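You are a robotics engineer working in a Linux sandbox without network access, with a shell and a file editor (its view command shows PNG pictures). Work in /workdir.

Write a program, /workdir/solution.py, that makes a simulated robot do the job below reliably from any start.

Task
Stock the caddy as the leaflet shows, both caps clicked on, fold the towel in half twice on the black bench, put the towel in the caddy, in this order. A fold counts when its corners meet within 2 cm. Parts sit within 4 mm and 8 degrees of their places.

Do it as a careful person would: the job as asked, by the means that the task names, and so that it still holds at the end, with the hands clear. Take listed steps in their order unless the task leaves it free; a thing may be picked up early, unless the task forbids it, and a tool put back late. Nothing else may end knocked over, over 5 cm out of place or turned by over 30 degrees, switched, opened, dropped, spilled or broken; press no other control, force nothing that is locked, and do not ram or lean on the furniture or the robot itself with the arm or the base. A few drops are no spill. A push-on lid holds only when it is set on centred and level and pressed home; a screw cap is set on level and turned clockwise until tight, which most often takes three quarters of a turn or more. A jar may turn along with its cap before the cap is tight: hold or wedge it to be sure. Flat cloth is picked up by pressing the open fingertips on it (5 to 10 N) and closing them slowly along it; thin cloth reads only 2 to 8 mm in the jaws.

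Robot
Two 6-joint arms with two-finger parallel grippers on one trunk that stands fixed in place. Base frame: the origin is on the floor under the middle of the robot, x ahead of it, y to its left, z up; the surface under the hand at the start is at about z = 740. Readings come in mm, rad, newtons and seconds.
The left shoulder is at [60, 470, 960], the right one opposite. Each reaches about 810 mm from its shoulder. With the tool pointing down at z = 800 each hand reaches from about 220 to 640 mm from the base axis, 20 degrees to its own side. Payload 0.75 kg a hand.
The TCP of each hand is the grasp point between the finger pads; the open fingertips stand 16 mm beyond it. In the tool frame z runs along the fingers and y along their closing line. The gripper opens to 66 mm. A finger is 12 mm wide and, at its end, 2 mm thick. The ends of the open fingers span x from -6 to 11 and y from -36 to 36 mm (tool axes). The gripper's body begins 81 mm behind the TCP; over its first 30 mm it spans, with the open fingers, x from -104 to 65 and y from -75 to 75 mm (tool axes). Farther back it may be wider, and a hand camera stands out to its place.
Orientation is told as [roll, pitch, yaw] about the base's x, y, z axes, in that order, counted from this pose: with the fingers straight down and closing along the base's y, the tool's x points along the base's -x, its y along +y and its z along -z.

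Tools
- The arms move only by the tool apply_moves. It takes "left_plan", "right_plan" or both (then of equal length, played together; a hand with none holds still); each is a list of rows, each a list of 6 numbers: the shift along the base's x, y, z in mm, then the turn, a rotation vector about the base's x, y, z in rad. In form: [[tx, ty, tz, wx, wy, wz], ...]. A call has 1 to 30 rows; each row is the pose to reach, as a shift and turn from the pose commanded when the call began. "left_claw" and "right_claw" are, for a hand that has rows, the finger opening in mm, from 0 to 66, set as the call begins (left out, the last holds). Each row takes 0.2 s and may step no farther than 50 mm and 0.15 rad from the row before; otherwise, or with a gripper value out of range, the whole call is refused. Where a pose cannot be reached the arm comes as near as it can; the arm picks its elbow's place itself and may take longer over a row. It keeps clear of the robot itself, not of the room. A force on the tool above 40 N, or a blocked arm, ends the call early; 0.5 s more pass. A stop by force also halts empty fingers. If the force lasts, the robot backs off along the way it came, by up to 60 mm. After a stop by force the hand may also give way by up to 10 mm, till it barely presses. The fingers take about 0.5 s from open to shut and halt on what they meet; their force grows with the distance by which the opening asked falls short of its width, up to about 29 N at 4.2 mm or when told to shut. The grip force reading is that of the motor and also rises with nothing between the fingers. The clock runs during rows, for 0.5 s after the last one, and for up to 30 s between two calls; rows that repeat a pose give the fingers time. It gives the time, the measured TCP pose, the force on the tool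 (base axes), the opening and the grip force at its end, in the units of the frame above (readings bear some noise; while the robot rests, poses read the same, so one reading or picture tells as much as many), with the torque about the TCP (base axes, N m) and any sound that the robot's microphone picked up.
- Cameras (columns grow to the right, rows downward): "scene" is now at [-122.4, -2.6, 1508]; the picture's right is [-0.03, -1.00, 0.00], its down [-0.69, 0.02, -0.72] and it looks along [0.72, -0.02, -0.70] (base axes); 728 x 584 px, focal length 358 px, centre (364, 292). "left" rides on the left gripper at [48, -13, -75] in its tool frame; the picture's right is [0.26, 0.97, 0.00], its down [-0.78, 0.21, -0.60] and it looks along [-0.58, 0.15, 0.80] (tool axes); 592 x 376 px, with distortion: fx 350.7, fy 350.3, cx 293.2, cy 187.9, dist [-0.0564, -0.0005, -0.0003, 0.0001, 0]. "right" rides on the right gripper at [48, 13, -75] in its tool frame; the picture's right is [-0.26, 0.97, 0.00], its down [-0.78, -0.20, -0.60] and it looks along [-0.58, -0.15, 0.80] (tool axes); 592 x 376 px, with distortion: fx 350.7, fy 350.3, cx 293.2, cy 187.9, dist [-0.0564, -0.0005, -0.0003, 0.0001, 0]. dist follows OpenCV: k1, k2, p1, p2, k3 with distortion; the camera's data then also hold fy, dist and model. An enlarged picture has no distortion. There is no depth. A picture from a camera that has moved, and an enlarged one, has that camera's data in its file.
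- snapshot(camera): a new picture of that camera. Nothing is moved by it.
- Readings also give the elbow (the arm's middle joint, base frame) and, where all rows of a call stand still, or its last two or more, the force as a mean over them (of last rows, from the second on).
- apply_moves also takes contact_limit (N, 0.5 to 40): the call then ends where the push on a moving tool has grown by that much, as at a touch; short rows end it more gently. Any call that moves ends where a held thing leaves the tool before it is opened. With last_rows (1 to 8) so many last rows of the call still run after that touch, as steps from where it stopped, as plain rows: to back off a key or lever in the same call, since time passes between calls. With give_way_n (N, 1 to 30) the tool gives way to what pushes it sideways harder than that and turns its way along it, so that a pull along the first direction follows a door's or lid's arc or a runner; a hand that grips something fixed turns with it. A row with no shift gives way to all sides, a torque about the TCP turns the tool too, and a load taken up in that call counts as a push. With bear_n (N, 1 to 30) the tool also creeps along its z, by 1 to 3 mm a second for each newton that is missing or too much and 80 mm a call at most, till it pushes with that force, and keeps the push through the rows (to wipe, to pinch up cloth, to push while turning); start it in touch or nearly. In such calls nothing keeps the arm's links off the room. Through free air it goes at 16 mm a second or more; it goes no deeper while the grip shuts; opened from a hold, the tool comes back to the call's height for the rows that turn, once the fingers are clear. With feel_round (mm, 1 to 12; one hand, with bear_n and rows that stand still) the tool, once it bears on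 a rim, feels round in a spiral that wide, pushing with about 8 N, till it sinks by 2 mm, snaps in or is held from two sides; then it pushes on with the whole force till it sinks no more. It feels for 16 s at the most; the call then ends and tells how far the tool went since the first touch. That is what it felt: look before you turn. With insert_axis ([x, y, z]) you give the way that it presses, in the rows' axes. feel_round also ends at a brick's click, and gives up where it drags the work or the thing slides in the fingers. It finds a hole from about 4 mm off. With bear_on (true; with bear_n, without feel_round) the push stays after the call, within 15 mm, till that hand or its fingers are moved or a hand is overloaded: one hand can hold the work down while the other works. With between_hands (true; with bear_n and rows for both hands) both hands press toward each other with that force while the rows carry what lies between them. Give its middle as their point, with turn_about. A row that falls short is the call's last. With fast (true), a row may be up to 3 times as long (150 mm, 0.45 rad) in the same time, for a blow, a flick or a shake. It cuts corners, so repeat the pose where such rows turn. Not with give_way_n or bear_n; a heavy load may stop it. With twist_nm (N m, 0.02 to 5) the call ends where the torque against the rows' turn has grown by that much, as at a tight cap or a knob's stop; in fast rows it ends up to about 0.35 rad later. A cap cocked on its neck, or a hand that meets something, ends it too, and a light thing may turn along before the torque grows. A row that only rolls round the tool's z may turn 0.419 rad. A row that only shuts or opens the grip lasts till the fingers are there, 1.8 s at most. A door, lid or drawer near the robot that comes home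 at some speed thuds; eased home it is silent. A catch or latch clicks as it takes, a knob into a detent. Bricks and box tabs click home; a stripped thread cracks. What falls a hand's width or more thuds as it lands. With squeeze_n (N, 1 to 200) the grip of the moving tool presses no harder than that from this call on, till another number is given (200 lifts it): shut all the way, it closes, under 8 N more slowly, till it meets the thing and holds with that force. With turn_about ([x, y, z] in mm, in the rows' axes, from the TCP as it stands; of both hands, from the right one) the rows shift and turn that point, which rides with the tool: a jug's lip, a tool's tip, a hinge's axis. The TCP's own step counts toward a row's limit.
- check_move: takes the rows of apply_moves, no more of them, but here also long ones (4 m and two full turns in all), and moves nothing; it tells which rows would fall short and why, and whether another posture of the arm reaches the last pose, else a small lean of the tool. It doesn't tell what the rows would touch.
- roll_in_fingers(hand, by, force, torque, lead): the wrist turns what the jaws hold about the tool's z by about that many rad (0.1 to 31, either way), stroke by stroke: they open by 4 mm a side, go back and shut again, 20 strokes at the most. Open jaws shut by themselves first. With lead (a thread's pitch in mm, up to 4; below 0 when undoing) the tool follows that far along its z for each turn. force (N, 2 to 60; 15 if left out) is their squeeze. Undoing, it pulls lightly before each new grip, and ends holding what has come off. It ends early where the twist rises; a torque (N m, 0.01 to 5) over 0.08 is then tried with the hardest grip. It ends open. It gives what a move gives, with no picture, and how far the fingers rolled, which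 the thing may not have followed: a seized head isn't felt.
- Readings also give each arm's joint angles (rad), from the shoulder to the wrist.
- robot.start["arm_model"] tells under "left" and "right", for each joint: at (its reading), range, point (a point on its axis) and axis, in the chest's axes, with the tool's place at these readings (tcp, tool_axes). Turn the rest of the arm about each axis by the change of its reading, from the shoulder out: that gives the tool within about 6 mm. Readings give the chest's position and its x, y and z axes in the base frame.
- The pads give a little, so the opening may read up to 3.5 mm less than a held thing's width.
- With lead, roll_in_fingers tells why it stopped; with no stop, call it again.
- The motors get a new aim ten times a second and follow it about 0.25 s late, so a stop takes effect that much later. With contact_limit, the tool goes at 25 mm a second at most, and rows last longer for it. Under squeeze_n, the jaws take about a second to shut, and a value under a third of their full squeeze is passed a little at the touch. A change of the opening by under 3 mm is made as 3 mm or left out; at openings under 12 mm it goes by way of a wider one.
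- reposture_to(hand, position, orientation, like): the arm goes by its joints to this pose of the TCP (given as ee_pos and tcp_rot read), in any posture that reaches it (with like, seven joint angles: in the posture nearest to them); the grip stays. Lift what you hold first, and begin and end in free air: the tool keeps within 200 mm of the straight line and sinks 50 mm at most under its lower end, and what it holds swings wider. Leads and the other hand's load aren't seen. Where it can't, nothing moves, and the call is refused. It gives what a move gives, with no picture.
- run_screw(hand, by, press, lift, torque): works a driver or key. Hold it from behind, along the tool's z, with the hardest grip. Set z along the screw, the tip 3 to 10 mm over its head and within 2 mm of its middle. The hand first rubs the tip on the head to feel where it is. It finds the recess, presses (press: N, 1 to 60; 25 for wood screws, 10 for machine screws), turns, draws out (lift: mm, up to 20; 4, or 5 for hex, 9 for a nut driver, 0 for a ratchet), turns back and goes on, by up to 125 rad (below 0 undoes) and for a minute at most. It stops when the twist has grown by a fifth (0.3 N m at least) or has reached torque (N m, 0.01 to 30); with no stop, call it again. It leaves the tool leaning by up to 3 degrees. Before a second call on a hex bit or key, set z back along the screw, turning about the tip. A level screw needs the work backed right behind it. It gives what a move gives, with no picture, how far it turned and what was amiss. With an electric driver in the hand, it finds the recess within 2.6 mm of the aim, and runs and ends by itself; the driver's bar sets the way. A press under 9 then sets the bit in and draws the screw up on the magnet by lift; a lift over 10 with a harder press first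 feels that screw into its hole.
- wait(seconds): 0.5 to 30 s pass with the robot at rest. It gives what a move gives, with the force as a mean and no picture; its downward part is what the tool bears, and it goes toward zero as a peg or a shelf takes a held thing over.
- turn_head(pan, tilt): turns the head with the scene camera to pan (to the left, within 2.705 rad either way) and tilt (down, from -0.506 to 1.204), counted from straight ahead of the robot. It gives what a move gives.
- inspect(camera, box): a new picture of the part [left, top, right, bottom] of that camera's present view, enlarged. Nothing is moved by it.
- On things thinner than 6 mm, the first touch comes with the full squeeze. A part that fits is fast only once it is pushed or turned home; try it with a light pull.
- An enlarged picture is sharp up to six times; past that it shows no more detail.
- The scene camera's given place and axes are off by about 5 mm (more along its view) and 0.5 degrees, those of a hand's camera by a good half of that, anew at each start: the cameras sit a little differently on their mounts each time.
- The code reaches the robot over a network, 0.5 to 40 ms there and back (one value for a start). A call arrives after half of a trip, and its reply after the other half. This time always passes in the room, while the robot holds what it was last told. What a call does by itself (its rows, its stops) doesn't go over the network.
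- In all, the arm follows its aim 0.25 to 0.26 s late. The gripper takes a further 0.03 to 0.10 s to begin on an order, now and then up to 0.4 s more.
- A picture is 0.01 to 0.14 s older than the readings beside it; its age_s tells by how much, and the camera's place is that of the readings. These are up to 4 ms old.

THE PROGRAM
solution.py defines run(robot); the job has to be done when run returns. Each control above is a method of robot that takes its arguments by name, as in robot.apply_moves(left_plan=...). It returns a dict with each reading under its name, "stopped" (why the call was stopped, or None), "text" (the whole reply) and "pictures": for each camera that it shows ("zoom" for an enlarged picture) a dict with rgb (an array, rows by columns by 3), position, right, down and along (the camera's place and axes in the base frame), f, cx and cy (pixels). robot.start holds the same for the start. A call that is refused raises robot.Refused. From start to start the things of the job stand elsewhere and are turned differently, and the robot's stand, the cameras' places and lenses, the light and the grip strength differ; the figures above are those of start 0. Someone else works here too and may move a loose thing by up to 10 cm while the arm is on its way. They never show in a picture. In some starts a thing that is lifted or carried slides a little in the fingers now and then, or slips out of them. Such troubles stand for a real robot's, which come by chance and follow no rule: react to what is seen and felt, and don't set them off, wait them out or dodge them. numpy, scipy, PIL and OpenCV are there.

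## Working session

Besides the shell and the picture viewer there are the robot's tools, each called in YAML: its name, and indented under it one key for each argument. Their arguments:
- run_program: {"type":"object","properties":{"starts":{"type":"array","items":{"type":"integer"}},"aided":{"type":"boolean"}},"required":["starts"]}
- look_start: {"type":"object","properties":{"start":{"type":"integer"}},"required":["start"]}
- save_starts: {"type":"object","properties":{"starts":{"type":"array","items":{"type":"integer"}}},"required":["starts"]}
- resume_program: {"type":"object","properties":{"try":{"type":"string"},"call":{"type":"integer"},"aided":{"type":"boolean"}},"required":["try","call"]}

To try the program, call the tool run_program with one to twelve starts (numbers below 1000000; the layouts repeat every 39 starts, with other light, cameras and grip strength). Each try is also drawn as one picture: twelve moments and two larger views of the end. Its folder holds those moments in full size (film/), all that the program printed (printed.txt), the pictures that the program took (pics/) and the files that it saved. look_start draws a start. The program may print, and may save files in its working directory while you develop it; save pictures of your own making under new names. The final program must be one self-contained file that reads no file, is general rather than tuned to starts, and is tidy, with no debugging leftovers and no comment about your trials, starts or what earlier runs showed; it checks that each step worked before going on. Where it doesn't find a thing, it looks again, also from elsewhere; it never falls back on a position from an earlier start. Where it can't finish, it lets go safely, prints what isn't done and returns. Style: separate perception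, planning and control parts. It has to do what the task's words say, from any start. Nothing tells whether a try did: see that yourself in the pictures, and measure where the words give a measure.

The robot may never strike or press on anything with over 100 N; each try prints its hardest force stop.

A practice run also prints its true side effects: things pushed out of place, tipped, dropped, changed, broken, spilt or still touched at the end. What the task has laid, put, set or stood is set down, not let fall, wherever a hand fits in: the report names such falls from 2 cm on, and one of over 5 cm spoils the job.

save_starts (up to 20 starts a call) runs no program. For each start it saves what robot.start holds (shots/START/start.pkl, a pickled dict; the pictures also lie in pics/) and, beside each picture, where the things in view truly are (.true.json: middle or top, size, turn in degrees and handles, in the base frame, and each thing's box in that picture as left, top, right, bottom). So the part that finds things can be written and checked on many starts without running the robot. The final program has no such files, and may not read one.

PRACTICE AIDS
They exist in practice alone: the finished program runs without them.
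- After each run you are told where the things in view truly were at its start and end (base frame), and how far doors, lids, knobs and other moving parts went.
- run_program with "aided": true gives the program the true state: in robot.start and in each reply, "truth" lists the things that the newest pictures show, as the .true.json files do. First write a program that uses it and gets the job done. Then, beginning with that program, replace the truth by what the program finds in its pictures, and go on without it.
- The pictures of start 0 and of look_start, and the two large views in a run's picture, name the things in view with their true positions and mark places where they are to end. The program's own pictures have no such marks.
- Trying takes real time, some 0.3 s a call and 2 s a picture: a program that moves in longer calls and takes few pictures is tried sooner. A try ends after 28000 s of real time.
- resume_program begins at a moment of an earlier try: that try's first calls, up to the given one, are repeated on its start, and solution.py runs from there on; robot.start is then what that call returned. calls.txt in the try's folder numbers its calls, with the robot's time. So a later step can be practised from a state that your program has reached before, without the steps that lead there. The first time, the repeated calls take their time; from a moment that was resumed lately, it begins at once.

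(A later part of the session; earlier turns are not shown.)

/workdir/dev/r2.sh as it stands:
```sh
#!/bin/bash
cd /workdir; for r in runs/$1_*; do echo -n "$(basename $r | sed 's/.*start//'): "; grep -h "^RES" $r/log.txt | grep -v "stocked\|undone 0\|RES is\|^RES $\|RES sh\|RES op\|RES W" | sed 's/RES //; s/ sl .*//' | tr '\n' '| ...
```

run_program:
  starts: [2001,2007,1004,29,2006,2014,2015,2016,2017,2018,2019,2020]
  aided: true

```text
start 2001: the program ran to its end; ended at 659 s after 570 calls; force stops 0; side effects: none; picture: runs/077_start2001/film.png
truly, at the start (base frame, mm): round brush middle [458.0, 405.0, 768.0], turned 3.0 degrees; red tape roll middle [364.0, 427.0, 749.0], turned -58.0 degrees; blue tape roll middle [367.0, 337.0, 749.0], turned -120.0 degrees; waste bag roll middle [699.0, 206.0, 770.0], turned 132.0 degrees; peg cap middle [619.0, 348.0, 748.0], turned -80.0 degrees; peg cap middle [559.0, 253.0, 748.0], turned -177.0 degrees; towel middle [540.0, -32.0, 743.0], its own corners [[376.0, 168.0, 743.0], [398.0, -233.0, 743.0], [695.0, -226.0, 743.0], [673.0, 175.0, 743.0]], 100% lying open; black bench top [614.0, -30.0, 740.0], turned 0.0 degrees; caddy top [460.0, -375.0, 744.0], turned -90.0 degrees; caddy middle [498.0, -375.0, 790.0], turned -90.0 degrees
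truly, at the end (base frame, mm): round brush middle [621.0, -305.0, 780.0], turned -73.0 degrees; red tape roll middle [621.0, -381.0, 779.0], turned 167.0 degrees; blue tape roll middle [621.0, -381.0, 798.0], turned 160.0 degrees; waste bag roll middle [621.0, -451.0, 800.0], turned 54.0 degrees; peg cap middle [620.0, -381.0, 818.0], turned -163.0 degrees; peg cap middle [621.0, -451.0, 840.0], turned 108.0 degrees; towel middle [448.0, -395.0, 761.0], its own corners [[510.0, -348.0, 766.0], [503.0, -480.0, 757.0], [503.0, -487.0, 779.0], [500.0, -490.0, 816.0]], 26% lying open; black bench top [614.0, -30.0, 740.0], turned 0.0 degrees; caddy top [458.0, -378.0, 744.0], turned -89.0 degrees; caddy middle [496.0, -378.0, 790.0], turned -89.0 degrees
Setback: the cap moved away from the fingers
Setback: the fingers did not catch the towel cleanly
The caddy is stocked and the folded towel lies in it.

start 2007: the program ran to its end; ended at 535 s after 500 calls; force stops 0; side effects: none; picture: runs/077_start2007/film.png
truly, at the start (base frame, mm): round brush middle [349.0, 470.0, 768.0], turned -139.0 degrees; red tape roll middle [593.0, 269.0, 749.0], turned 174.0 degrees; blue tape roll middle [245.0, 227.0, 749.0], turned 11.0 degrees; waste bag roll middle [318.0, 216.0, 770.0], turned 42.0 degrees; peg cap middle [566.0, 190.0, 748.0], turned -123.0 degrees; peg cap middle [321.0, 313.0, 748.0], turned -5.0 degrees; towel middle [389.0, -21.0, 743.0], its own corners [[237.0, 188.0, 743.0], [238.0, -215.0, 743.0], [535.0, -224.0, 743.0], [534.0, 179.0, 743.0]], 100% lying open; black bench top [514.0, -30.0, 740.0], turned 0.0 degrees; caddy top [360.0, -375.0, 744.0], turned -90.0 degrees; caddy middle [398.0, -375.0, 790.0],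 turned -90.0 degrees
truly, at the end (base frame, mm): round brush middle [523.0, -305.0, 780.0], turned 119.0 degrees; red tape roll middle [523.0, -379.0, 779.0], turned 87.0 degrees; blue tape roll middle [523.0, -379.0, 798.0], turned -62.0 degrees; waste bag roll middle [522.0, -449.0, 800.0], turned -30.0 degrees; peg cap middle [522.0, -449.0, 840.0], turned 150.0 degrees; peg cap middle [522.0, -379.0, 818.0], turned -83.0 degrees; towel middle [334.0, -386.0, 757.0], its own corners [[273.0, -297.0, 765.0], [272.0, -286.0, 747.0], [274.0, -278.0, 752.0], [272.0, -284.0, 760.0]], 26% lying open; black bench top [514.0, -30.0, 740.0], turned 0.0 degrees; caddy top [360.0, -375.0, 744.0], turned -90.0 degrees; caddy middle [398.0, -375.0, 790.0], turned -90.0 degrees
The caddy is stocked and the folded towel lies in it.

start 1004: the program ran to its end; ended at 647 s after 606 calls; force stops 0; side effects: none; picture: runs/077_start1004/film.png
truly, at the start (base frame, mm): round brush middle [705.0, 365.0, 768.0], turned -7.0 degrees; red tape roll middle [392.0, 317.0, 749.0], turned -15.0 degrees; blue tape roll middle [491.0, 342.0, 749.0], turned 130.0 degrees; waste bag roll middle [706.0, 205.0, 770.0], turned 45.0 degrees; peg cap middle [445.0, 459.0, 748.0], turned -48.0 degrees; peg cap middle [409.0, 246.0, 748.0], turned 16.0 degrees; towel middle [528.0, -31.0, 743.0], its own corners [[379.0, 180.0, 743.0], [374.0, -222.0, 743.0], [670.0, -236.0, 743.0], [676.0, 166.0, 743.0]], 100% lying open; black bench top [664.0, -30.0, 740.0], turned 0.0 degrees; caddy top [510.0, -375.0, 744.0], turned -90.0 degrees
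truly, at the end (base frame, mm): round brush middle [672.0, -301.0, 780.0], turned -86.0 degrees; red tape roll middle [674.0, -380.0, 779.0], turned -87.0 degrees; blue tape roll middle [674.0, -379.0, 798.0], turned 51.0 degrees; waste bag roll middle [674.0, -449.0, 800.0], turned -31.0 degrees; peg cap middle [673.0, -449.0, 840.0], turned -150.0 degrees; peg cap middle [673.0, -379.0, 818.0], turned -49.0 degrees; towel middle [512.0, -395.0, 759.0], its own corners [[434.0, -315.0, 765.0], [434.0, -316.0, 747.0], [433.0, -304.0, 751.0], [436.0, -308.0, 759.0]], 25% lying open; black bench top [664.0, -30.0, 740.0], turned 0.0 degrees; caddy top [511.0, -376.0, 744.0], turned -90.0 degrees; caddy middle [548.0, -376.0, 790.0], turned -90.0 degrees
Setback: the cap has turned in the fingers
The caddy is stocked and the folded towel lies in it.

start 29: the program ran to its end; ended at 1105 s after 951 calls; force stops 0; side effects: none; picture: runs/077_start29/film.png
truly, at the start (base frame, mm): round brush middle [705.0, 365.0, 768.0], turned -7.0 degrees; red tape roll middle [392.0, 317.0, 749.0], turned -15.0 degrees; blue tape roll middle [491.0, 342.0, 749.0], turned 130.0 degrees; waste bag roll middle [706.0, 205.0, 770.0], turned 45.0 degrees; peg cap middle [445.0, 459.0, 748.0], turned -48.0 degrees; peg cap middle [409.0, 246.0, 748.0], turned 16.0 degrees; towel middle [528.0, -31.0, 743.0], its own corners [[379.0, 180.0, 743.0], [374.0, -222.0, 743.0], [670.0, -236.0, 743.0], [676.0, 166.0, 743.0]], 100% lying open; black bench top [664.0, -30.0, 740.0], turned 0.0 degrees; caddy top [510.0, -375.0, 744.0], turned -90.0 degrees
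truly, at the end (base frame, mm): round brush middle [674.0, -305.0, 780.0], turned -79.0 degrees; red tape roll middle [674.0, -379.0, 779.0], turned -89.0 degrees; blue tape roll middle [674.0, -379.0, 798.0], turned 41.0 degrees; waste bag roll middle [673.0, -449.0, 800.0], turned -31.0 degrees; peg cap middle [673.0, -450.0, 840.0], turned -150.0 degrees; peg cap middle [673.0, -380.0, 818.0], turned -48.0 degrees; towel middle [509.0, -397.0, 760.0], its own corners [[433.0, -320.0, 765.0], [429.0, -320.0, 747.0], [426.0, -308.0, 751.0], [428.0, -310.0, 759.0]], 25% lying open; black bench top [664.0, -30.0, 740.0], turned 0.0 degrees; caddy top [511.0, -375.0, 744.0], turned -90.0 degrees; caddy middle [549.0, -375.0, 790.0], turned -90.0 degrees
Setback: the brush is not where it was
Setback: the blue tape has turned in the fingers
Setback: the cap has turned in the fingers
Setback: the cap does not go on
Setback: the cap does not go on
The caddy is stocked and the folded towel lies in it.

start 2006: the program ran to its end; ended at 533 s after 487 calls; force stops 0; side effects: none; picture: runs/077_start2006/film.png
truly, at the start (base frame, mm): round brush middle [530.0, 409.0, 768.0], turned 131.0 degrees; red tape roll middle [734.0, 240.0, 749.0], turned 179.0 degrees; blue tape roll middle [470.0, 252.0, 749.0], turned -136.0 degrees; waste bag roll middle [643.0, 308.0, 770.0], turned -72.0 degrees; peg cap middle [344.0, 235.0, 748.0], turned 56.0 degrees; peg cap middle [554.0, 213.0, 748.0], turned -97.0 degrees; towel middle [498.0, -37.0, 743.0], its own corners [[348.0, 174.0, 743.0], [345.0, -229.0, 743.0], [642.0, -241.0, 743.0], [645.0, 161.0, 743.0]], 100% lying open; black bench top [614.0, -30.0, 740.0], turned 0.0 degrees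; caddy top [460.0, -375.0, 744.0], turned -90.0 degrees; caddy middle [498.0, -375.0, 790.0], turned -90.0 degrees
truly, at the end (base frame, mm): round brush middle [622.0, -303.0, 780.0], turned 50.0 degrees; red tape roll middle [623.0, -379.0, 779.0], turned 95.0 degrees; blue tape roll middle [623.0, -379.0, 798.0], turned 155.0 degrees; waste bag roll middle [622.0, -449.0, 800.0], turned -162.0 degrees; peg cap middle [622.0, -449.0, 840.0], turned -10.0 degrees; peg cap middle [622.0, -379.0, 818.0], turned -167.0 degrees; towel middle [445.0, -393.0, 759.0], its own corners [[374.0, -315.0, 765.0], [366.0, -308.0, 747.0], [366.0, -297.0, 751.0], [371.0, -302.0, 760.0]], 25% lying open; black bench top [614.0, -30.0, 740.0], turned 0.0 degrees; caddy top [460.0, -375.0, 744.0], turned -90.0 degrees; caddy middle [498.0, -375.0, 790.0], turned -90.0 degrees
The caddy is stocked and the folded towel lies in it.

start 2014: the program ran to its end; ended at 532 s after 482 calls; force stops 0; side effects: none; picture: runs/077_start2014/film.png
truly, at the start (base frame, mm): round brush middle [351.0, 306.0, 768.0], turned 95.0 degrees; red tape roll middle [502.0, 402.0, 749.0], turned -20.0 degrees; blue tape roll middle [710.0, 199.0, 749.0], turned -81.0 degrees; waste bag roll middle [342.0, 386.0, 770.0], turned 170.0 degrees; peg cap middle [579.0, 289.0, 748.0], turned 138.0 degrees; peg cap middle [304.0, 463.0, 748.0], turned -26.0 degrees; towel middle [454.0, -32.0, 743.0], its own corners [[289.0, 168.0, 743.0], [313.0, -233.0, 743.0], [610.0, -226.0, 743.0], [586.0, 175.0, 743.0]], 100% lying open; black bench top [564.0, -30.0, 740.0], turned 0.0 degrees; caddy top [410.0, -375.0, 744.0], turned -90.0 degrees
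truly, at the end (base frame, mm): round brush middle [571.0, -303.0, 780.0], turned 29.0 degrees; red tape roll middle [573.0, -379.0, 779.0], turned -126.0 degrees; blue tape roll middle [572.0, -378.0, 798.0], turned -159.0 degrees; waste bag roll middle [572.0, -448.0, 800.0], turned 76.0 degrees; peg cap middle [572.0, -379.0, 818.0], turned 55.0 degrees; peg cap middle [572.0, -449.0, 840.0], turned -134.0 degrees; towel middle [398.0, -389.0, 758.0], its own corners [[324.0, -311.0, 765.0], [322.0, -302.0, 747.0], [321.0, -294.0, 752.0], [322.0, -298.0, 760.0]], 26% lying open; black bench top [564.0, -30.0, 740.0], turned 0.0 degrees; caddy top [410.0, -375.0, 744.0], turned -90.0 degrees; caddy middle [448.0, -375.0, 790.0], turned -90.0 degrees
truly, parts that move: mailer tuck flap turns from 90 (shut) to 0 (open) degrees: -0 at the start, -0 to -0 on the way, -0 at the end
The caddy is stocked and the folded towel lies in it.

start 2015: the program ran to its end; ended at 536 s after 497 calls; force stops 0; side effects: none; picture: runs/077_start2015/film.png
truly, at the start (base frame, mm): round brush middle [318.0, 218.0, 768.0], turned 52.0 degrees; red tape roll middle [491.0, 274.0, 749.0], turned -162.0 degrees; blue tape roll middle [490.0, 405.0, 749.0], turned -164.0 degrees; waste bag roll middle [422.0, 269.0, 770.0], turned -80.0 degrees; peg cap middle [316.0, 344.0, 748.0], turned 76.0 degrees; peg cap middle [550.0, 197.0, 748.0], turned -121.0 degrees; towel middle [427.0, -93.0, 743.0], its own corners [[274.0, 115.0, 743.0], [276.0, -287.0, 743.0], [573.0, -295.0, 743.0], [571.0, 107.0, 743.0]], 100% lying open; black bench top [564.0, -80.0, 740.0], turned 0.0 degrees; caddy top [410.0, -425.0, 744.0], turned -90.0 degrees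; caddy middle [448.0, -425.0, 790.0], turned -90.0 degrees
truly, at the end (base frame, mm): round brush middle [572.0, -352.0, 780.0], turned -14.0 degrees; red tape roll middle [572.0, -428.0, 779.0], turned 103.0 degrees; blue tape roll middle [573.0, -428.0, 798.0], turned 85.0 degrees; waste bag roll middle [572.0, -498.0, 800.0], turned 173.0 degrees; peg cap middle [572.0, -499.0, 840.0], turned -26.0 degrees; peg cap middle [572.0, -429.0, 818.0], turned 148.0 degrees; towel middle [434.0, -447.0, 760.0], its own corners [[365.0, -380.0, 771.0], [354.0, -374.0, 747.0], [346.0, -362.0, 750.0], [350.0, -364.0, 759.0]], 25% lying open; black bench top [564.0, -80.0, 740.0], turned 0.0 degrees; caddy top [410.0, -425.0, 744.0], turned -90.0 degrees; caddy middle [448.0, -425.0, 790.0], turned -90.0 degrees
The caddy is stocked and the folded towel lies in it.

start 2016: the program ran to its end; ended at 563 s after 517 calls; force stops 0; side effects: none; picture: runs/077_start2016/film.png
truly, at the start (base frame, mm): round brush middle [417.0, 453.0, 768.0], turned -120.0 degrees; red tape roll middle [681.0, 152.0, 749.0], turned -125.0 degrees; blue tape roll middle [342.0, 334.0, 749.0], turned 35.0 degrees; waste bag roll middle [481.0, 223.0, 770.0], turned -109.0 degrees; peg cap middle [618.0, 357.0, 748.0], turned 127.0 degrees; peg cap middle [593.0, 235.0, 748.0], turned -39.0 degrees; towel middle [470.0, -26.0, 743.0], its own corners [[329.0, 191.0, 743.0], [309.0, -211.0, 743.0], [605.0, -236.0, 743.0], [625.0, 166.0, 743.0]], 100% lying open; black bench top [614.0, -30.0, 740.0], turned 0.0 degrees; caddy top [460.0, -375.0, 744.0], turned -90.0 degrees; caddy middle [498.0, -375.0, 790.0], turned -90.0 degrees
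truly, at the end (base frame, mm): round brush middle [621.0, -303.0, 780.0], turned 151.0 degrees; red tape roll middle [623.0, -379.0, 779.0], turned 157.0 degrees; blue tape roll middle [623.0, -378.0, 798.0], turned -42.0 degrees; waste bag roll middle [622.0, -449.0, 800.0], turned 170.0 degrees; peg cap middle [622.0, -379.0, 818.0], turned 39.0 degrees; peg cap middle [622.0, -449.0, 840.0], turned -122.0 degrees; towel middle [447.0, -389.0, 758.0], its own corners [[381.0, -302.0, 765.0], [380.0, -303.0, 747.0], [380.0, -286.0, 747.0], [379.0, -289.0, 759.0]], 26% lying open; black bench top [614.0, -30.0, 740.0], turned 0.0 degrees; caddy top [460.0, -375.0, 744.0], turned -90.0 degrees; caddy middle [498.0, -375.0, 790.0], turned -90.0 degrees
Setback: a move was cut short (stopped in row 9 (right hand): the held thing left the tool; the commanded pose is now the measured one)
Setback: a move was cut short (stopped in row 5 (left hand): the held thing left the tool; the commanded pose is now the measured one)
The caddy is stocked and the folded towel lies in it.

start 2017: the program ran to its end; ended at 614 s after 546 calls; force stops 0; side effects: none; picture: runs/077_start2017/film.png
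truly, at the start (base frame, mm): round brush middle [439.0, 344.0, 768.0], turned -94.0 degrees; red tape roll middle [672.0, 236.0, 749.0], turned 73.0 degrees; blue tape roll middle [485.0, 221.0, 749.0], turned 33.0 degrees; waste bag roll middle [741.0, 383.0, 770.0], turned 113.0 degrees; peg cap middle [572.0, 304.0, 748.0], turned 179.0 degrees; peg cap middle [514.0, 405.0, 748.0], turned -176.0 degrees; towel middle [467.0, -41.0, 743.0], its own corners [[321.0, 172.0, 743.0], [310.0, -230.0, 743.0], [607.0, -247.0, 743.0], [617.0, 154.0, 743.0]], 100% lying open; black bench top [614.0, -30.0, 740.0], turned 0.0 degrees; caddy top [460.0, -375.0, 744.0], turned -90.0 degrees; caddy middle [498.0, -375.0, 790.0], turned -90.0 degrees
truly, at the end (base frame, mm): round brush middle [620.0, -304.0, 780.0], turned 177.0 degrees; red tape roll middle [623.0, -379.0, 779.0], turned -4.0 degrees; blue tape roll middle [623.0, -379.0, 798.0], turned -37.0 degrees; waste bag roll middle [622.0, -448.0, 800.0], turned 8.0 degrees; peg cap middle [622.0, -449.0, 840.0], turned 90.0 degrees; peg cap middle [622.0, -379.0, 818.0], turned 95.0 degrees; towel middle [444.0, -393.0, 759.0], its own corners [[363.0, -322.0, 765.0], [359.0, -314.0, 747.0], [360.0, -306.0, 752.0], [365.0, -312.0, 759.0]], 25% lying open; black bench top [614.0, -30.0, 740.0], turned 0.0 degrees; caddy top [460.0, -375.0, 744.0], turned -90.0 degrees; caddy middle [498.0, -375.0, 790.0], turned -90.0 degrees
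The caddy is stocked and the folded towel lies in it.

start 2018: the program ran to its end; ended at 149 s after 136 calls; force stops 0; side effects: none; picture: runs/077_start2018/film.png
truly, at the start (base frame, mm): round brush middle [705.0, 365.0, 768.0], turned -7.0 degrees; red tape roll middle [392.0, 317.0, 749.0], turned -15.0 degrees; blue tape roll middle [491.0, 342.0, 749.0], turned 130.0 degrees; waste bag roll middle [706.0, 205.0, 770.0], turned 45.0 degrees; peg cap middle [445.0, 459.0, 748.0], turned -48.0 degrees; peg cap middle [409.0, 246.0, 748.0], turned 16.0 degrees; towel middle [528.0, -31.0, 743.0], its own corners [[379.0, 180.0, 743.0], [374.0, -222.0, 743.0], [670.0, -236.0, 743.0], [676.0, 166.0, 743.0]], 100% lying open; black bench top [664.0, -30.0, 740.0], turned 0.0 degrees; caddy top [510.0, -375.0, 744.0], turned -90.0 degrees; caddy middle [548.0, -375.0, 790.0], turned -90.0 degrees
truly, at the end (base frame, mm): round brush middle [673.0, -301.0, 780.0], turned -86.0 degrees; red tape roll middle [393.0, 237.0, 761.0], turned -26.0 degrees; blue tape roll middle [491.0, 342.0, 749.0], turned 130.0 degrees; waste bag roll middle [706.0, 205.0, 770.0], turned 45.0 degrees; peg cap middle [445.0, 459.0, 748.0], turned -48.0 degrees; peg cap middle [409.0, 244.0, 748.0], turned 15.0 degrees; towel middle [528.0, -31.0, 743.0], its own corners [[379.0, 180.0, 743.0], [374.0, -222.0, 743.0], [670.0, -236.0, 743.0], [676.0, 166.0, 743.0]], 100% lying open; black bench top [664.0, -30.0, 740.0], turned 0.0 degrees; caddy top [510.0, -375.0, 744.0], turned -90.0 degrees; caddy middle [548.0, -375.0, 790.0], turned -90.0 degrees
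Setback: a move was cut short (stopped in row 7 (left hand): the held thing left the tool; the commanded pose is now the measured one)
Setback: the red tape is not where it was
Setback: the red tape is not where it was
Setback: the red tape is not where it was
Setback: the red tape is not where it was
Setback: the red tape is not where it was
Not done: the red tape on the thick peg; the blue tape on the thick peg; the bag roll on the thin peg; a cap on the thin peg; a cap on the thick peg; the towel's first fold; the towel's second fold; the towel in the caddy.

start 2019: the program ran to its end; ended at 542 s after 524 calls; force stops 0; side effects: none; picture: runs/077_start2019/film.png
truly, at the start (base frame, mm): round brush middle [310.0, 410.0, 768.0], turned 26.0 degrees; red tape roll middle [675.0, 265.0, 749.0], turned -99.0 degrees; blue tape roll middle [539.0, 311.0, 749.0], turned -87.0 degrees; waste bag roll middle [588.0, 238.0, 770.0], turned -40.0 degrees; peg cap middle [346.0, 257.0, 748.0], turned 78.0 degrees; peg cap middle [390.0, 355.0, 748.0], turned 82.0 degrees; towel middle [406.0, -28.0, 743.0], its own corners [[253.0, 180.0, 743.0], [255.0, -222.0, 743.0], [552.0, -230.0, 743.0], [550.0, 172.0, 743.0]], 100% lying open; black bench top [564.0, -30.0, 740.0], turned 0.0 degrees; caddy top [410.0, -375.0, 744.0], turned -90.0 degrees; caddy middle [448.0, -375.0, 790.0], turned -90.0 degrees
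truly, at the end (base frame, mm): round brush middle [570.0, -303.0, 780.0], turned -64.0 degrees; red tape roll middle [572.0, -379.0, 779.0], turned 164.0 degrees; blue tape roll middle [572.0, -379.0, 798.0], turned 178.0 degrees; waste bag roll middle [572.0, -449.0, 800.0], turned -141.0 degrees; peg cap middle [572.0, -449.0, 840.0], turned -5.0 degrees; peg cap middle [572.0, -379.0, 818.0], turned -12.0 degrees; towel middle [397.0, -390.0, 758.0], its own corners [[298.0, -326.0, 757.0], [309.0, -317.0, 747.0], [332.0, -299.0, 752.0], [301.0, -320.0, 752.0]], 27% lying open; black bench top [564.0, -30.0, 740.0], turned 0.0 degrees; caddy top [410.0, -375.0, 744.0], turned -90.0 degrees; caddy middle [448.0, -375.0, 790.0], turned -90.0 degrees
The caddy is stocked and the folded towel lies in it.

start 2020: the program ran to its end; ended at 534 s after 479 calls; force stops 0; side effects: none; picture: runs/077_start2020/film.png
truly, at the start (base frame, mm): round brush middle [652.0, 402.0, 768.0], turned 179.0 degrees; red tape roll middle [551.0, 393.0, 749.0], turned -15.0 degrees; blue tape roll middle [382.0, 229.0, 749.0], turned -162.0 degrees; waste bag roll middle [349.0, 314.0, 770.0], turned -129.0 degrees; peg cap middle [482.0, 258.0, 748.0], turned 34.0 degrees; peg cap middle [561.0, 256.0, 748.0], turned -30.0 degrees; towel middle [480.0, -36.0, 743.0], its own corners [[314.0, 163.0, 743.0], [340.0, -238.0, 743.0], [637.0, -229.0, 743.0], [611.0, 172.0, 743.0]], 100% lying open; black bench top [614.0, -30.0, 740.0], turned 0.0 degrees; caddy top [460.0, -375.0, 744.0], turned -90.0 degrees; caddy middle [498.0, -375.0, 790.0], turned -90.0 degrees
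truly, at the end (base frame, mm): round brush middle [620.0, -303.0, 780.0], turned 91.0 degrees; red tape roll middle [623.0, -378.0, 779.0], turned -110.0 degrees; blue tape roll middle [623.0, -378.0, 798.0], turned 135.0 degrees; waste bag roll middle [622.0, -449.0, 800.0], turned 151.0 degrees; peg cap middle [622.0, -449.0, 840.0], turned -48.0 degrees; peg cap middle [622.0, -379.0, 818.0], turned -108.0 degrees; towel middle [454.0, -388.0, 758.0], its own corners [[385.0, -307.0, 765.0], [383.0, -294.0, 747.0], [380.0, -288.0, 752.0], [382.0, -293.0, 760.0]], 26% lying open; black bench top [614.0, -30.0, 740.0], turned 0.0 degrees; caddy top [460.0, -375.0, 744.0], turned -90.0 degrees; caddy middle [498.0, -375.0, 790.0], turned -90.0 degrees
The caddy is stocked and the folded towel lies in it.
```

```bash
cd /workdir; dev/r2.sh 077; for r in runs/077_*; do echo -n "$(basename $r | sed 's/.*start//'): "; grep -h "^CAP" $r/log.txt | grep -v "stage 14\|stage 7" | sed 's/CAP //; s/stage //; s/, /,/g' | tr '\n' ' '; echo; done
```

```text
1004: RES|FAIL 346 the cap has turned in the fingers|F1 [0,-11] [1,-11]|2 11 [[-1,0],[2,-11],[-3,-8]]|3 12 [[0,-1],[1,-12],[-2,-8]]|
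2001: RES|FAIL 363 the cap moved away from the fingers|FAIL 461 the fingers did not catch the towel cleanly|F1 [31,-15] [4,-11]|2 50 [[23,8],[4,-12],[-5,-34]]|3 142 [[-7,-132],[-0,7],[3,10]]|
2006: RES|F1 [5,-12] [0,-10]|2 14 [[-10,-3],[0,-10],[-6,-13]]|3 20 [[-8,7],[0,-11],[-5,-6]]|
2007: RES|F1 [2,-9] [1,-10]|2 12 [[0,2],[1,-10],[-2,-9]]|3 19 [[-1,11],[-2,-8],[0,-2]]|
2014: RES|F1 [3,-9] [1,-10]|2 14 [[-4,4],[2,-9],[-1,-8]]|3 17 [[-2,9],[1,-8],[0,-4]]|
2015: RES|F1 [10,-16] [6,-15]|2 38 [[-16,15],[8,-14],[3,-10]]|3 26 [[-11,6],[8,-12],[4,-10]]|
2016: RES|FAIL 52  9 (right hand): the held thing le|FAIL 176  5 (left hand): the held thing lef|F1 [6,-13] [2,-14]|2 17 [[-6,2],[1,-14],[-1,-11]]|3 17 [[-1,-1],[0,-17],[1,-14]]|
2017: RES|F1 [1,-12] [-4,-10]|2 15 [[-7,4],[-3,-10],[-9,-6]]|3 16 [[-4,8],[-1,-8],[-6,-2]]|
2018: RES|FAIL 98  7 (left hand): the held thing lef|FAIL 106 the red tape is not where it was|FAIL 113 the red tape is not where it was|FAIL 120 the red tape is not where it was|FAIL 127 the red tape is not where it was|FAIL 134 the red tape is not where it was|undone 8|
2019: RES|F1 [4,-21] [-31,-23]|2 39 [[3,-6],[-32,-22],[0,-15]]|3 43 [[11,9],[-23,-18],[8,3]]|
2020: RES|F1 [4,-10] [5,-11]|2 13 [[-1,2],[5,-10],[2,-10]]|3 20 [[-2,13],[3,-6],[1,-1]]|
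29: RES|FAIL 21 the brush is not where it was|FAIL 235 the blue tape has turned in the fingers|FAIL 475 the cap has turned in the fingers|FAIL 574 the cap does not go on|FAIL 696 the cap does not go on|F1 [7,-11] [1,-11]|2 14 [[-8,0],[1,-11],[-1,-10]]|3 14 [[-4,-0],[3,-12],[1,-10]]|
1004: 2 [-0.77,-0.14,-1.51] -5 [2.57,0.42,3.69] end False 2 [-0.32,1.38,-0.26] -5 [1.68,0.58,6.14] end False 2 [-1.51,-1.18,-0.33] -5 [2.69,-0.48,6.27] felt [4.89,-0.68,4.67] end False 2 [-0.59,-0.41,-1.89] -5 [0.61,0.22,4.01] end False 2 [-0.76,0.77,-3.33] -5 [-0.67,-0.13,-1.23] pressed 16 [0.73,0.07,-3.53] end True 2 [-0.88,-0.76,-2.68] -5 [0.71,-0.65,3.02] end False 2 [-1.18,1.58,-1.14] -5 [-0.15,0.37,-0.54] pressed 16 [0.25,0.47,-3.54] end True 
2001: 2 [0.03,-0.52,-0.4] -5 [0.76,-0.53,-1.6] pressed 16 [0.26,0.07,-2.7] end True 2 [-2.41,0.81,-3.65] -5 [-1.06,0.9,2.45] pressed 16 [-0.96,0.2,-4.85] end True 
2006: 2 [0.22,-1.98,-1.41] -5 [0.68,-1.38,5.39] end False 2 [0.79,0.22,1.93] -5 [0.25,1.08,-0.47] pressed 16 [0.65,0.98,-2.17] end True 2 [-0.71,-0.27,-2.78] -5 [0.46,0.11,-1.28] pressed 16 [0.66,0.01,-2.78] end True 
2007: 2 [-0.24,-1.46,-0.84] -5 [0.58,-0.9,5.36] end False 2 [0.68,-0.1,-1.14] -5 [1.35,0.5,-0.24] pressed 16 [1.75,0.7,-2.54] end True 2 [-1.1,0.23,-2.21] -5 [-0.72,0.11,0.19] pressed 16 [-0.52,0.41,-1.11] end True 
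2014: 2 [-0.35,-1.13,-2.17] -5 [0.44,-0.54,-1.27] pressed 16 [0.54,-0.24,-3.37] end True 2 [-0.13,-0.42,-1.7] -5 [0.06,-0.66,-0.8] pressed 16 [0.46,-0.96,-3.1] end True 
2015: 2 [-0.18,1.37,-2.14] -5 [2.33,0.38,3.06] end False 2 [-1.26,0.45,-1.57] -5 [-0.13,-0.04,-0.67] pressed 16 [-0.03,-0.24,-3.97] end True 2 [-0.93,0.77,-1.45] -5 [-0.18,-0.53,0.05] pressed 16 [-0.18,-0.83,-3.85] end True 
2016: 2 [-0.58,-0.76,-2.26] -5 [0.2,-0.1,-0.56] pressed 16 [0.5,0.3,-2.76] end True 2 [0.11,-1.17,-2.36] -5 [0.04,-0.0,-0.96] pressed 16 [0.14,-0.2,-2.56] end True 
2017: 2 [0.04,0.04,-1.24] -5 [0.35,-0.05,5.36] end False 2 [-0.32,0.39,-0.97] -5 [0.09,0.31,5.63] end False 2 [-0.53,0.01,-1.86] -5 [-0.21,0.02,4.94] felt [0.39,2.82,-1.26] pressed 16 [0.59,3.12,-2.46] end True 2 [-1.39,-1.42,-2.89] -5 [-0.09,-1.52,2.21] pressed 16 [-0.89,-2.12,1.01] pressed 24 [-1.09,-1.82,1.11] end False 2 [-0.69,-0.5,-2.91] -5 [0.21,0.43,2.59] end False 2 [-0.16,-0.91,-1.56] -5 [0.54,-0.71,5.14] felt [-1.56,1.89,-1.56] end True 
2018: 
2019: 2 [-0.54,-1.47,-1.4] -5 [0.95,-1.38,5.2] end False 2 [0.58,-0.22,-0.89] -5 [1.58,0.38,4.51] end False 2 [-1.38,-1.16,-1.48] -5 [-0.08,-0.77,5.52] felt [2.32,1.43,-2.28] end True 2 [-1.48,1.17,-1.44] -5 [0.7,0.05,0.26] pressed 16 [1.2,0.45,-2.54] end True 
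2020: 2 [0.32,0.51,0.11] -5 [1.24,1.01,-1.69] pressed 16 [1.14,0.61,-3.09] end True 2 [-0.95,-2.09,-1.46] -5 [0.2,0.55,-0.46] pressed 16 [0.7,0.55,-2.46] end True 
29: 2 [-0.62,0.57,-1.9] -5 [1.09,0.4,4.1] end False 2 [-0.61,0.42,-1.12] -5 [1.39,0.02,5.68] end False 2 [-0.91,-0.34,-1.63] -5 [1.69,0.56,5.47] felt [1.59,0.06,4.17] end False 2 [-0.37,1.27,-0.39] -5 [1.63,0.87,6.41] felt [2.83,-1.33,6.01] end False 2 [-0.44,-0.38,0.44] -5 [1.16,-0.78,6.94] felt [-1.84,-3.68,6.84] end False 2 [-0.58,1.21,-2.76] -5 [0.92,1.07,3.54] end False 2 [-0.89,1.44,-1.95] -5 [1.81,0.84,4.55] end False 2 [-0.07,0.38,-0.67] -5 [1.23,0.48,4.43] felt [2.13,-0.72,3.63] end False 2 [-0.64,0.25,-1.64] -5 [1.46,0.05,4.96] felt [-1.44,-2.35,4.96] end False 2 [0.9,-0.32,1.66] -5 [2.2,1.08,4.86] felt [-0.8,-0.72,5.16] end False 2 [-0.15,-0.11,-1.06] -5 [0.66,-0.34,3.54] end False 2 [-0.32,0.78,-1.87] -5 [1.48,0.68,4.43] end False 2 [-1.2,1.05,-2.13] -5 [1.7,0.55,4.57] felt [0.4,-4.55,-3.33] pressed 16 [1.3,-5.35,-4.73] pressed 24 [0.8,-5.35,-4.63] end False 2 [-0.82,-0.13,-0.43] -5 [1.48,-0.83,6.17] felt [-1.92,-3.13,5.77] end False 2 [-0.52,0.84,-0.94] -5 [2.18,0.54,5.86] felt [-1.12,-2.96,5.36] end False 2 [-0.43,-0.62,-1.41] -5 [-0.03,-0.08,3.39] end False 2 [-1.17,-0.56,-2.4] -5 [-0.56,0.38,-0.8] pressed 16 [0.94,0.18,-2.3] end True 2 [0.71,-0.27,1.17] -5 [1.93,0.0,6.37] end False 2 [-0.85,-0.67,-0.98] -5 [0.76,-0.02,5.12] end False 2 [-0.95,-0.14,-0.52] -5 [1.36,0.34,6.18] felt [-2.54,0.04,-2.62] end True 
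```

```bash
cd /workdir; for s in 2001 2019 2015; do echo "== $s"; sed -n '/RES stocked/,$p' runs/077_start$s/log.txt | grep -v "^ #\|^settled\|^check\|^track\|^scene caddy" | cut -c1-260 | head -42; done
```

```text
== 2001
RES stocked 440 414 315
towel [551.2, -25.8, 746.0] 413.8 314.7 1.01 corners [384.9, 171.0] [410.3, -229.7] [708.0, -222.0] [683.5, 178.3] true [[376.0, 168.0, 743.0], [398.0, -233.0, 743.0], [695.0, -226.0, 743.0], [673.0, 175.0, 743.0]]
edge left [372.9, 140.7, 746.0] d 12.26
edge right [395.6, -201.8, 746.0] d -1.93
RES sh -12.3 1.9
edge left [524.4, 166.9, 746.0] d -4.08
edge right [550.6, -236.1, 746.0] d 1.95
pressed [-12.39, -12.4, -2.3] [3.47, -0.43, -4.0]
RES op 0.0 4.2
RES FAIL 461 the fingers did not catch the towel cleanly
PICF 462
towel [543.6, -16.2, 746.0] 418.1 306.2 0.97 corners [363.0, 166.2] [432.8, -230.3] [698.5, -201.9] [659.6, 190.0] true [[353.0, 163.0, 743.0], [420.0, -234.0, 743.0], [686.0, -208.0, 743.0], [649.0, 188.0, 743.0]]
edge left [353.4, 135.2, 746.0] d 12.43
edge right [413.0, -203.0, 746.0] d -1.12
RES sh -12.4 1.1
edge left [501.2, 176.6, 746.0] d -3.26
edge right [556.0, -219.6, 746.0] d -2.38
pressed [-6.51, -15.07, -3.2] [0.55, 1.59, -4.4]
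RES op 4.2 4.6
towel [470.5, 126.3, 752.0] 406.9 161.2 0.46 corners [387.6, 309.9] [395.4, -73.3] [532.1, -73.8] [522.3, 314.5] true [[489.0, 330.0, 743.0], [519.0, -68.0, 743.0], [523.0, -79.0, 747.0], [520.0, 315.0, 743.0]]
RES is 407 161
RES F1 [31.0, -15.0] [4.0, -11.0]
PIC1 498
towel [470.4, 126.2, 752.0] 406.8 161.2 0.46 corners [387.6, 309.9] [395.4, -73.3] [532.1, -73.8] [522.3, 314.5] true [[489.0, 330.0, 743.0], [519.0, -68.0, 743.0], [523.0, -79.0, 747.0], [520.0, 315.0, 743.0]]
edge left [472.0, -74.7, 752.0] d 2.24
edge left [463.3, 320.6, 752.0] d 0.47
pressed [1.51, 0.75, -5.81]
RES op 6.5
towel [480.4, 12.5, 764.0] 209.8 173.6 0.23 corners [402.6, 116.8] [386.2, -67.2] [557.6, -99.6] [558.4, 97.4] true [[544.0, -57.0, 757.0], [521.0, -65.0, 743.0], [525.0, -77.0, 748.0], [516.0, -99.0, 778.0]]
RES is 210 174
PIC2 529
RES 2 50 [[23.0, 8.0], [4.0, -12.0], [-5.0, -34.0]]
towel [480.4, 12.6, 764.0] 209.8 173.6 0.23 corners [402.6, 116.8] [386.2, -67.2] [557.6, -99.6] [558.4, 97.4] true [[544.0, -57.0, 757.0], [521.0, -65.0, 743.0], [525.0, -77.0, 748.0], [516.0, -99.0, 778.0]]
towel [477.9, 11.6, 764.0] 225.5 163.1 0.22 corners [373.3, 77.6] [425.6, -93.4] [589.6, -71.4] [522.5, 133.4] true [[564.0, -17.0, 756.0], [546.0, -35.0, 743.0], [555.0, -45.0, 747.0], [554.0, -73.0, 773.0]]
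PICW 545
RES W 57 [[-18.0, -18.0], [-9.0, 10.0], [-8.0, 38.0]]
RES is 226 163
towel [477.9, 11.5, 764.0] 225.6 163.0 0.23 corners [373.3, 77.6] [425.6, -93.4] [589.6, -71.4] [522.5, 133.4] true [[564.0, -17.0, 756.0], [546.0, -35.0, 743.0], [555.0, -45.0, 747.0], [554.0, -73.0, 773.0]]
edge right [478.8, -71.2, 764.0] d 5.84
pressed [5.51, 3.57, -11.56]
RES op 8.2
towel [468.9, -414.6, 764.0] 231.6 178.1 0.23 corners [391.9, -313.0] [398.0, -499.7] [562.8, -525.0] [549.9, -319.6] true [[510.0, -348.0, 766.0], [503.0, -480.0, 757.0], [503.0, -487.0, 779.0], [500.0, -490.0, 816.0]]
== 2019
RES stocked 393 413 317
towel [424.5, -25.3, 746.0] 414.1 315.0 1.01 corners [269.3, 180.8] [272.0, -221.5] [570.2, -228.5] [568.8, 171.7] true [[253.0, 179.0, 743.0], [255.0, -222.0, 743.0], [552.0, -230.0, 743.0], [550.0, 172.0, 743.0]]
edge left [248.4, 149.8, 746.0] d 1.18
edge right [251.5, -187.3, 746.0] d -1.77
RES sh -1.2 1.8
edge left [401.0, 170.5, 746.0] d -1.53
edge right [405.0, -227.9, 746.0] d -0.05
pressed [-0.05, -0.57, -1.4] [0.02, 1.83, -3.5]
RES op 4.1 3.9
towel [446.2, 143.1, 752.0] 415.1 152.7 0.48 corners [357.7, 331.8] [389.8, -64.1] [534.5, -35.6] [486.7, 354.2] true [[474.0, 355.0, 743.0], [523.0, -38.0, 743.0], [492.0, -61.0, 745.0], [478.0, 334.0, 749.0]]
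RES is 415 153
RES F1 [4.0, -21.0] [-31.0, -23.0]
PIC1 457
towel [446.2, 143.1, 752.0] 415.1 152.7 0.48 corners [357.7, 331.8] [390.6, -65.1] [534.5, -35.6] [486.7, 354.2] true [[474.0, 355.0, 743.0], [523.0, -38.0, 743.0], [492.0, -61.0, 745.0], [478.0, 334.0, 749.0]]
edge left [451.6, -56.6, 752.0] d -2.97
edge left [409.4, 337.2, 752.0] d -0.08
pressed [3.78, -1.84, -4.91]
RES op 6.5
towel [454.5, 59.0, 764.0] 211.9 154.9 0.24 corners [378.3, 147.1] [382.0, -46.1] [526.9, -35.3] [519.5, 164.0] true [[523.0, -29.0, 754.0], [520.0, -23.0, 743.0], [488.0, -45.0, 745.0], [520.0, -38.0, 749.0]]
RES is 212 155
PIC2 484
RES 2 39 [[3.0, -6.0], [-32.0, -22.0], [0.0, -15.0]]
towel [454.6, 58.8, 764.0] 212.1 154.9 0.24 corners [383.1, 148.8] [382.0, -46.1] [526.2, -35.8] [517.7, 165.7] true [[523.0, -29.0, 754.0], [520.0, -23.0, 743.0], [488.0, -45.0, 745.0], [520.0, -38.0, 749.0]]
towel [446.0, 56.6, 764.0] 208.5 164.3 0.23 corners [376.8, 161.6] [351.9, -36.3] [498.4, -44.8] [538.1, 131.1] true [[362.0, 154.0, 754.0], [367.0, 148.0, 743.0], [404.0, 162.0, 745.0], [369.0, 163.0, 748.0]]
PICW 500
RES W 43 [[5.0, -6.0], [-37.0, -14.0], [-2.0, -15.0]]
RES is 208 164
towel [445.3, 56.7, 764.0] 208.7 164.7 0.23 corners [376.7, 161.9] [352.7, -35.8] [496.5, -46.6] [537.9, 131.4] true [[362.0, 154.0, 754.0], [367.0, 148.0, 743.0], [404.0, 162.0, 745.0], [369.0, 163.0, 748.0]]
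edge right [393.0, -38.6, 764.0] d 0.13
pressed [-0.13, 0.05, -9.86]
RES op 10.0
towel [427.0, -397.6, 764.0] 219.0 172.9 0.23 corners [323.7, -324.0] [402.6, -516.9] [503.7, -458.3] [486.9, -282.4] true [[298.0, -326.0, 757.0], [309.0, -317.0, 747.0], [332.0, -299.0, 752.0], [301.0, -320.0, 752.0]]
RES is 219 173
PIC3 524
RES 3 43 [[11.0, 9.0], [-23.0, -18.0], [8.0, 3.0]]
RES undone 0
== 2015
RES stocked 388 417 315
towel [436.1, -85.8, 746.0] 415.9 314.7 1.01 corners [277.8, 119.3] [286.3, -285.0] [583.8, -288.0] [576.4, 113.7] true [[274.0, 116.0, 743.0], [276.0, -287.0, 743.0], [573.0, -295.0, 743.0], [571.0, 107.0, 743.0]]
edge left [268.6, 83.7, 746.0] d 1.16
edge right [267.5, -258.2, 746.0] d 2.29
RES sh -1.2 -2.3
edge left [421.0, 103.0, 746.0] d -3.59
edge right [420.5, -293.3, 746.0] d -3.29
pressed [0.61, 1.33, -0.7] [2.45, 2.08, -2.7]
RES op 4.0 4.7
towel [443.8, 157.1, 752.0] 411.9 160.8 0.47 corners [365.0, 343.5] [364.5, -38.3] [498.6, -47.4] [500.0, 347.7] true [[489.0, 357.0, 743.0], [487.0, -41.0, 743.0], [493.0, -56.0, 746.0], [499.0, 341.0, 748.0]]
RES is 412 161
RES F1 [10.0, -16.0] [6.0, -15.0]
PIC1 435
towel [443.8, 157.1, 752.0] 411.9 160.8 0.47 corners [365.0, 343.5] [362.6, -36.4] [498.6, -47.4] [500.0, 347.7] true [[489.0, 357.0, 743.0], [487.0, -41.0, 743.0], [493.0, -56.0, 746.0], [499.0, 341.0, 748.0]]
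edge left [429.1, -47.9, 752.0] d -1.64
edge left [440.5, 344.4, 752.0] d 1.07
pressed [-0.03, -0.76, -5.61]
RES op 11.5
towel [444.5, 66.9, 764.0] 214.4 159.0 0.25 corners [369.2, 169.4] [361.1, -36.8] [494.7, -38.5] [523.5, 155.1] true [[478.0, -16.0, 773.0], [494.0, -31.0, 743.0], [502.0, -45.0, 746.0], [497.0, -41.0, 755.0]]
RES is 214 159
PIC2 460
RES 2 38 [[-16.0, 15.0], [8.0, -14.0], [3.0, -10.0]]
towel [444.6, 66.7, 764.0] 215.2 157.6 0.25 corners [370.2, 169.6] [361.1, -36.8] [495.3, -38.6] [523.5, 155.1] true [[478.0, -16.0, 773.0], [494.0, -31.0, 743.0], [502.0, -45.0, 746.0], [497.0, -41.0, 755.0]]
towel [438.8, 58.6, 764.0] 213.4 161.0 0.24 corners [377.2, 170.4] [354.4, -34.6] [487.6, -52.5] [524.3, 148.0] true [[398.0, 137.0, 771.0], [388.0, 153.0, 743.0], [383.0, 168.0, 746.0], [387.0, 164.0, 755.0]]
PICW 474
RES W 34 [[-10.0, 16.0], [5.0, -15.0], [1.0, -11.0]]
RES is 213 161
towel [438.8, 58.8, 764.0] 213.8 161.0 0.24 corners [377.2, 170.8] [354.4, -34.6] [488.3, -52.5] [524.3, 148.0] true [[398.0, 137.0, 771.0], [388.0, 153.0, 743.0], [383.0, 168.0, 746.0], [387.0, 164.0, 755.0]]
edge right [396.7, -41.4, 764.0] d 0.16
pressed [1.91, 2.73, -3.16]
RES op 10.2
towel [457.2, -445.5, 764.0] 234.4 161.2 0.24 corners [363.5, -363.5] [407.5, -560.0] [539.0, -523.0] [512.4, -330.7] true [[365.0, -380.0, 771.0], [354.0, -374.0, 747.0], [346.0, -362.0, 750.0], [350.0, -364.0, 759.0]]
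RES is 234 161
PIC3 497
RES 3 26 [[-11.0, 6.0], [8.0, -12.0], [4.0, -10.0]]
RES undone 0
```

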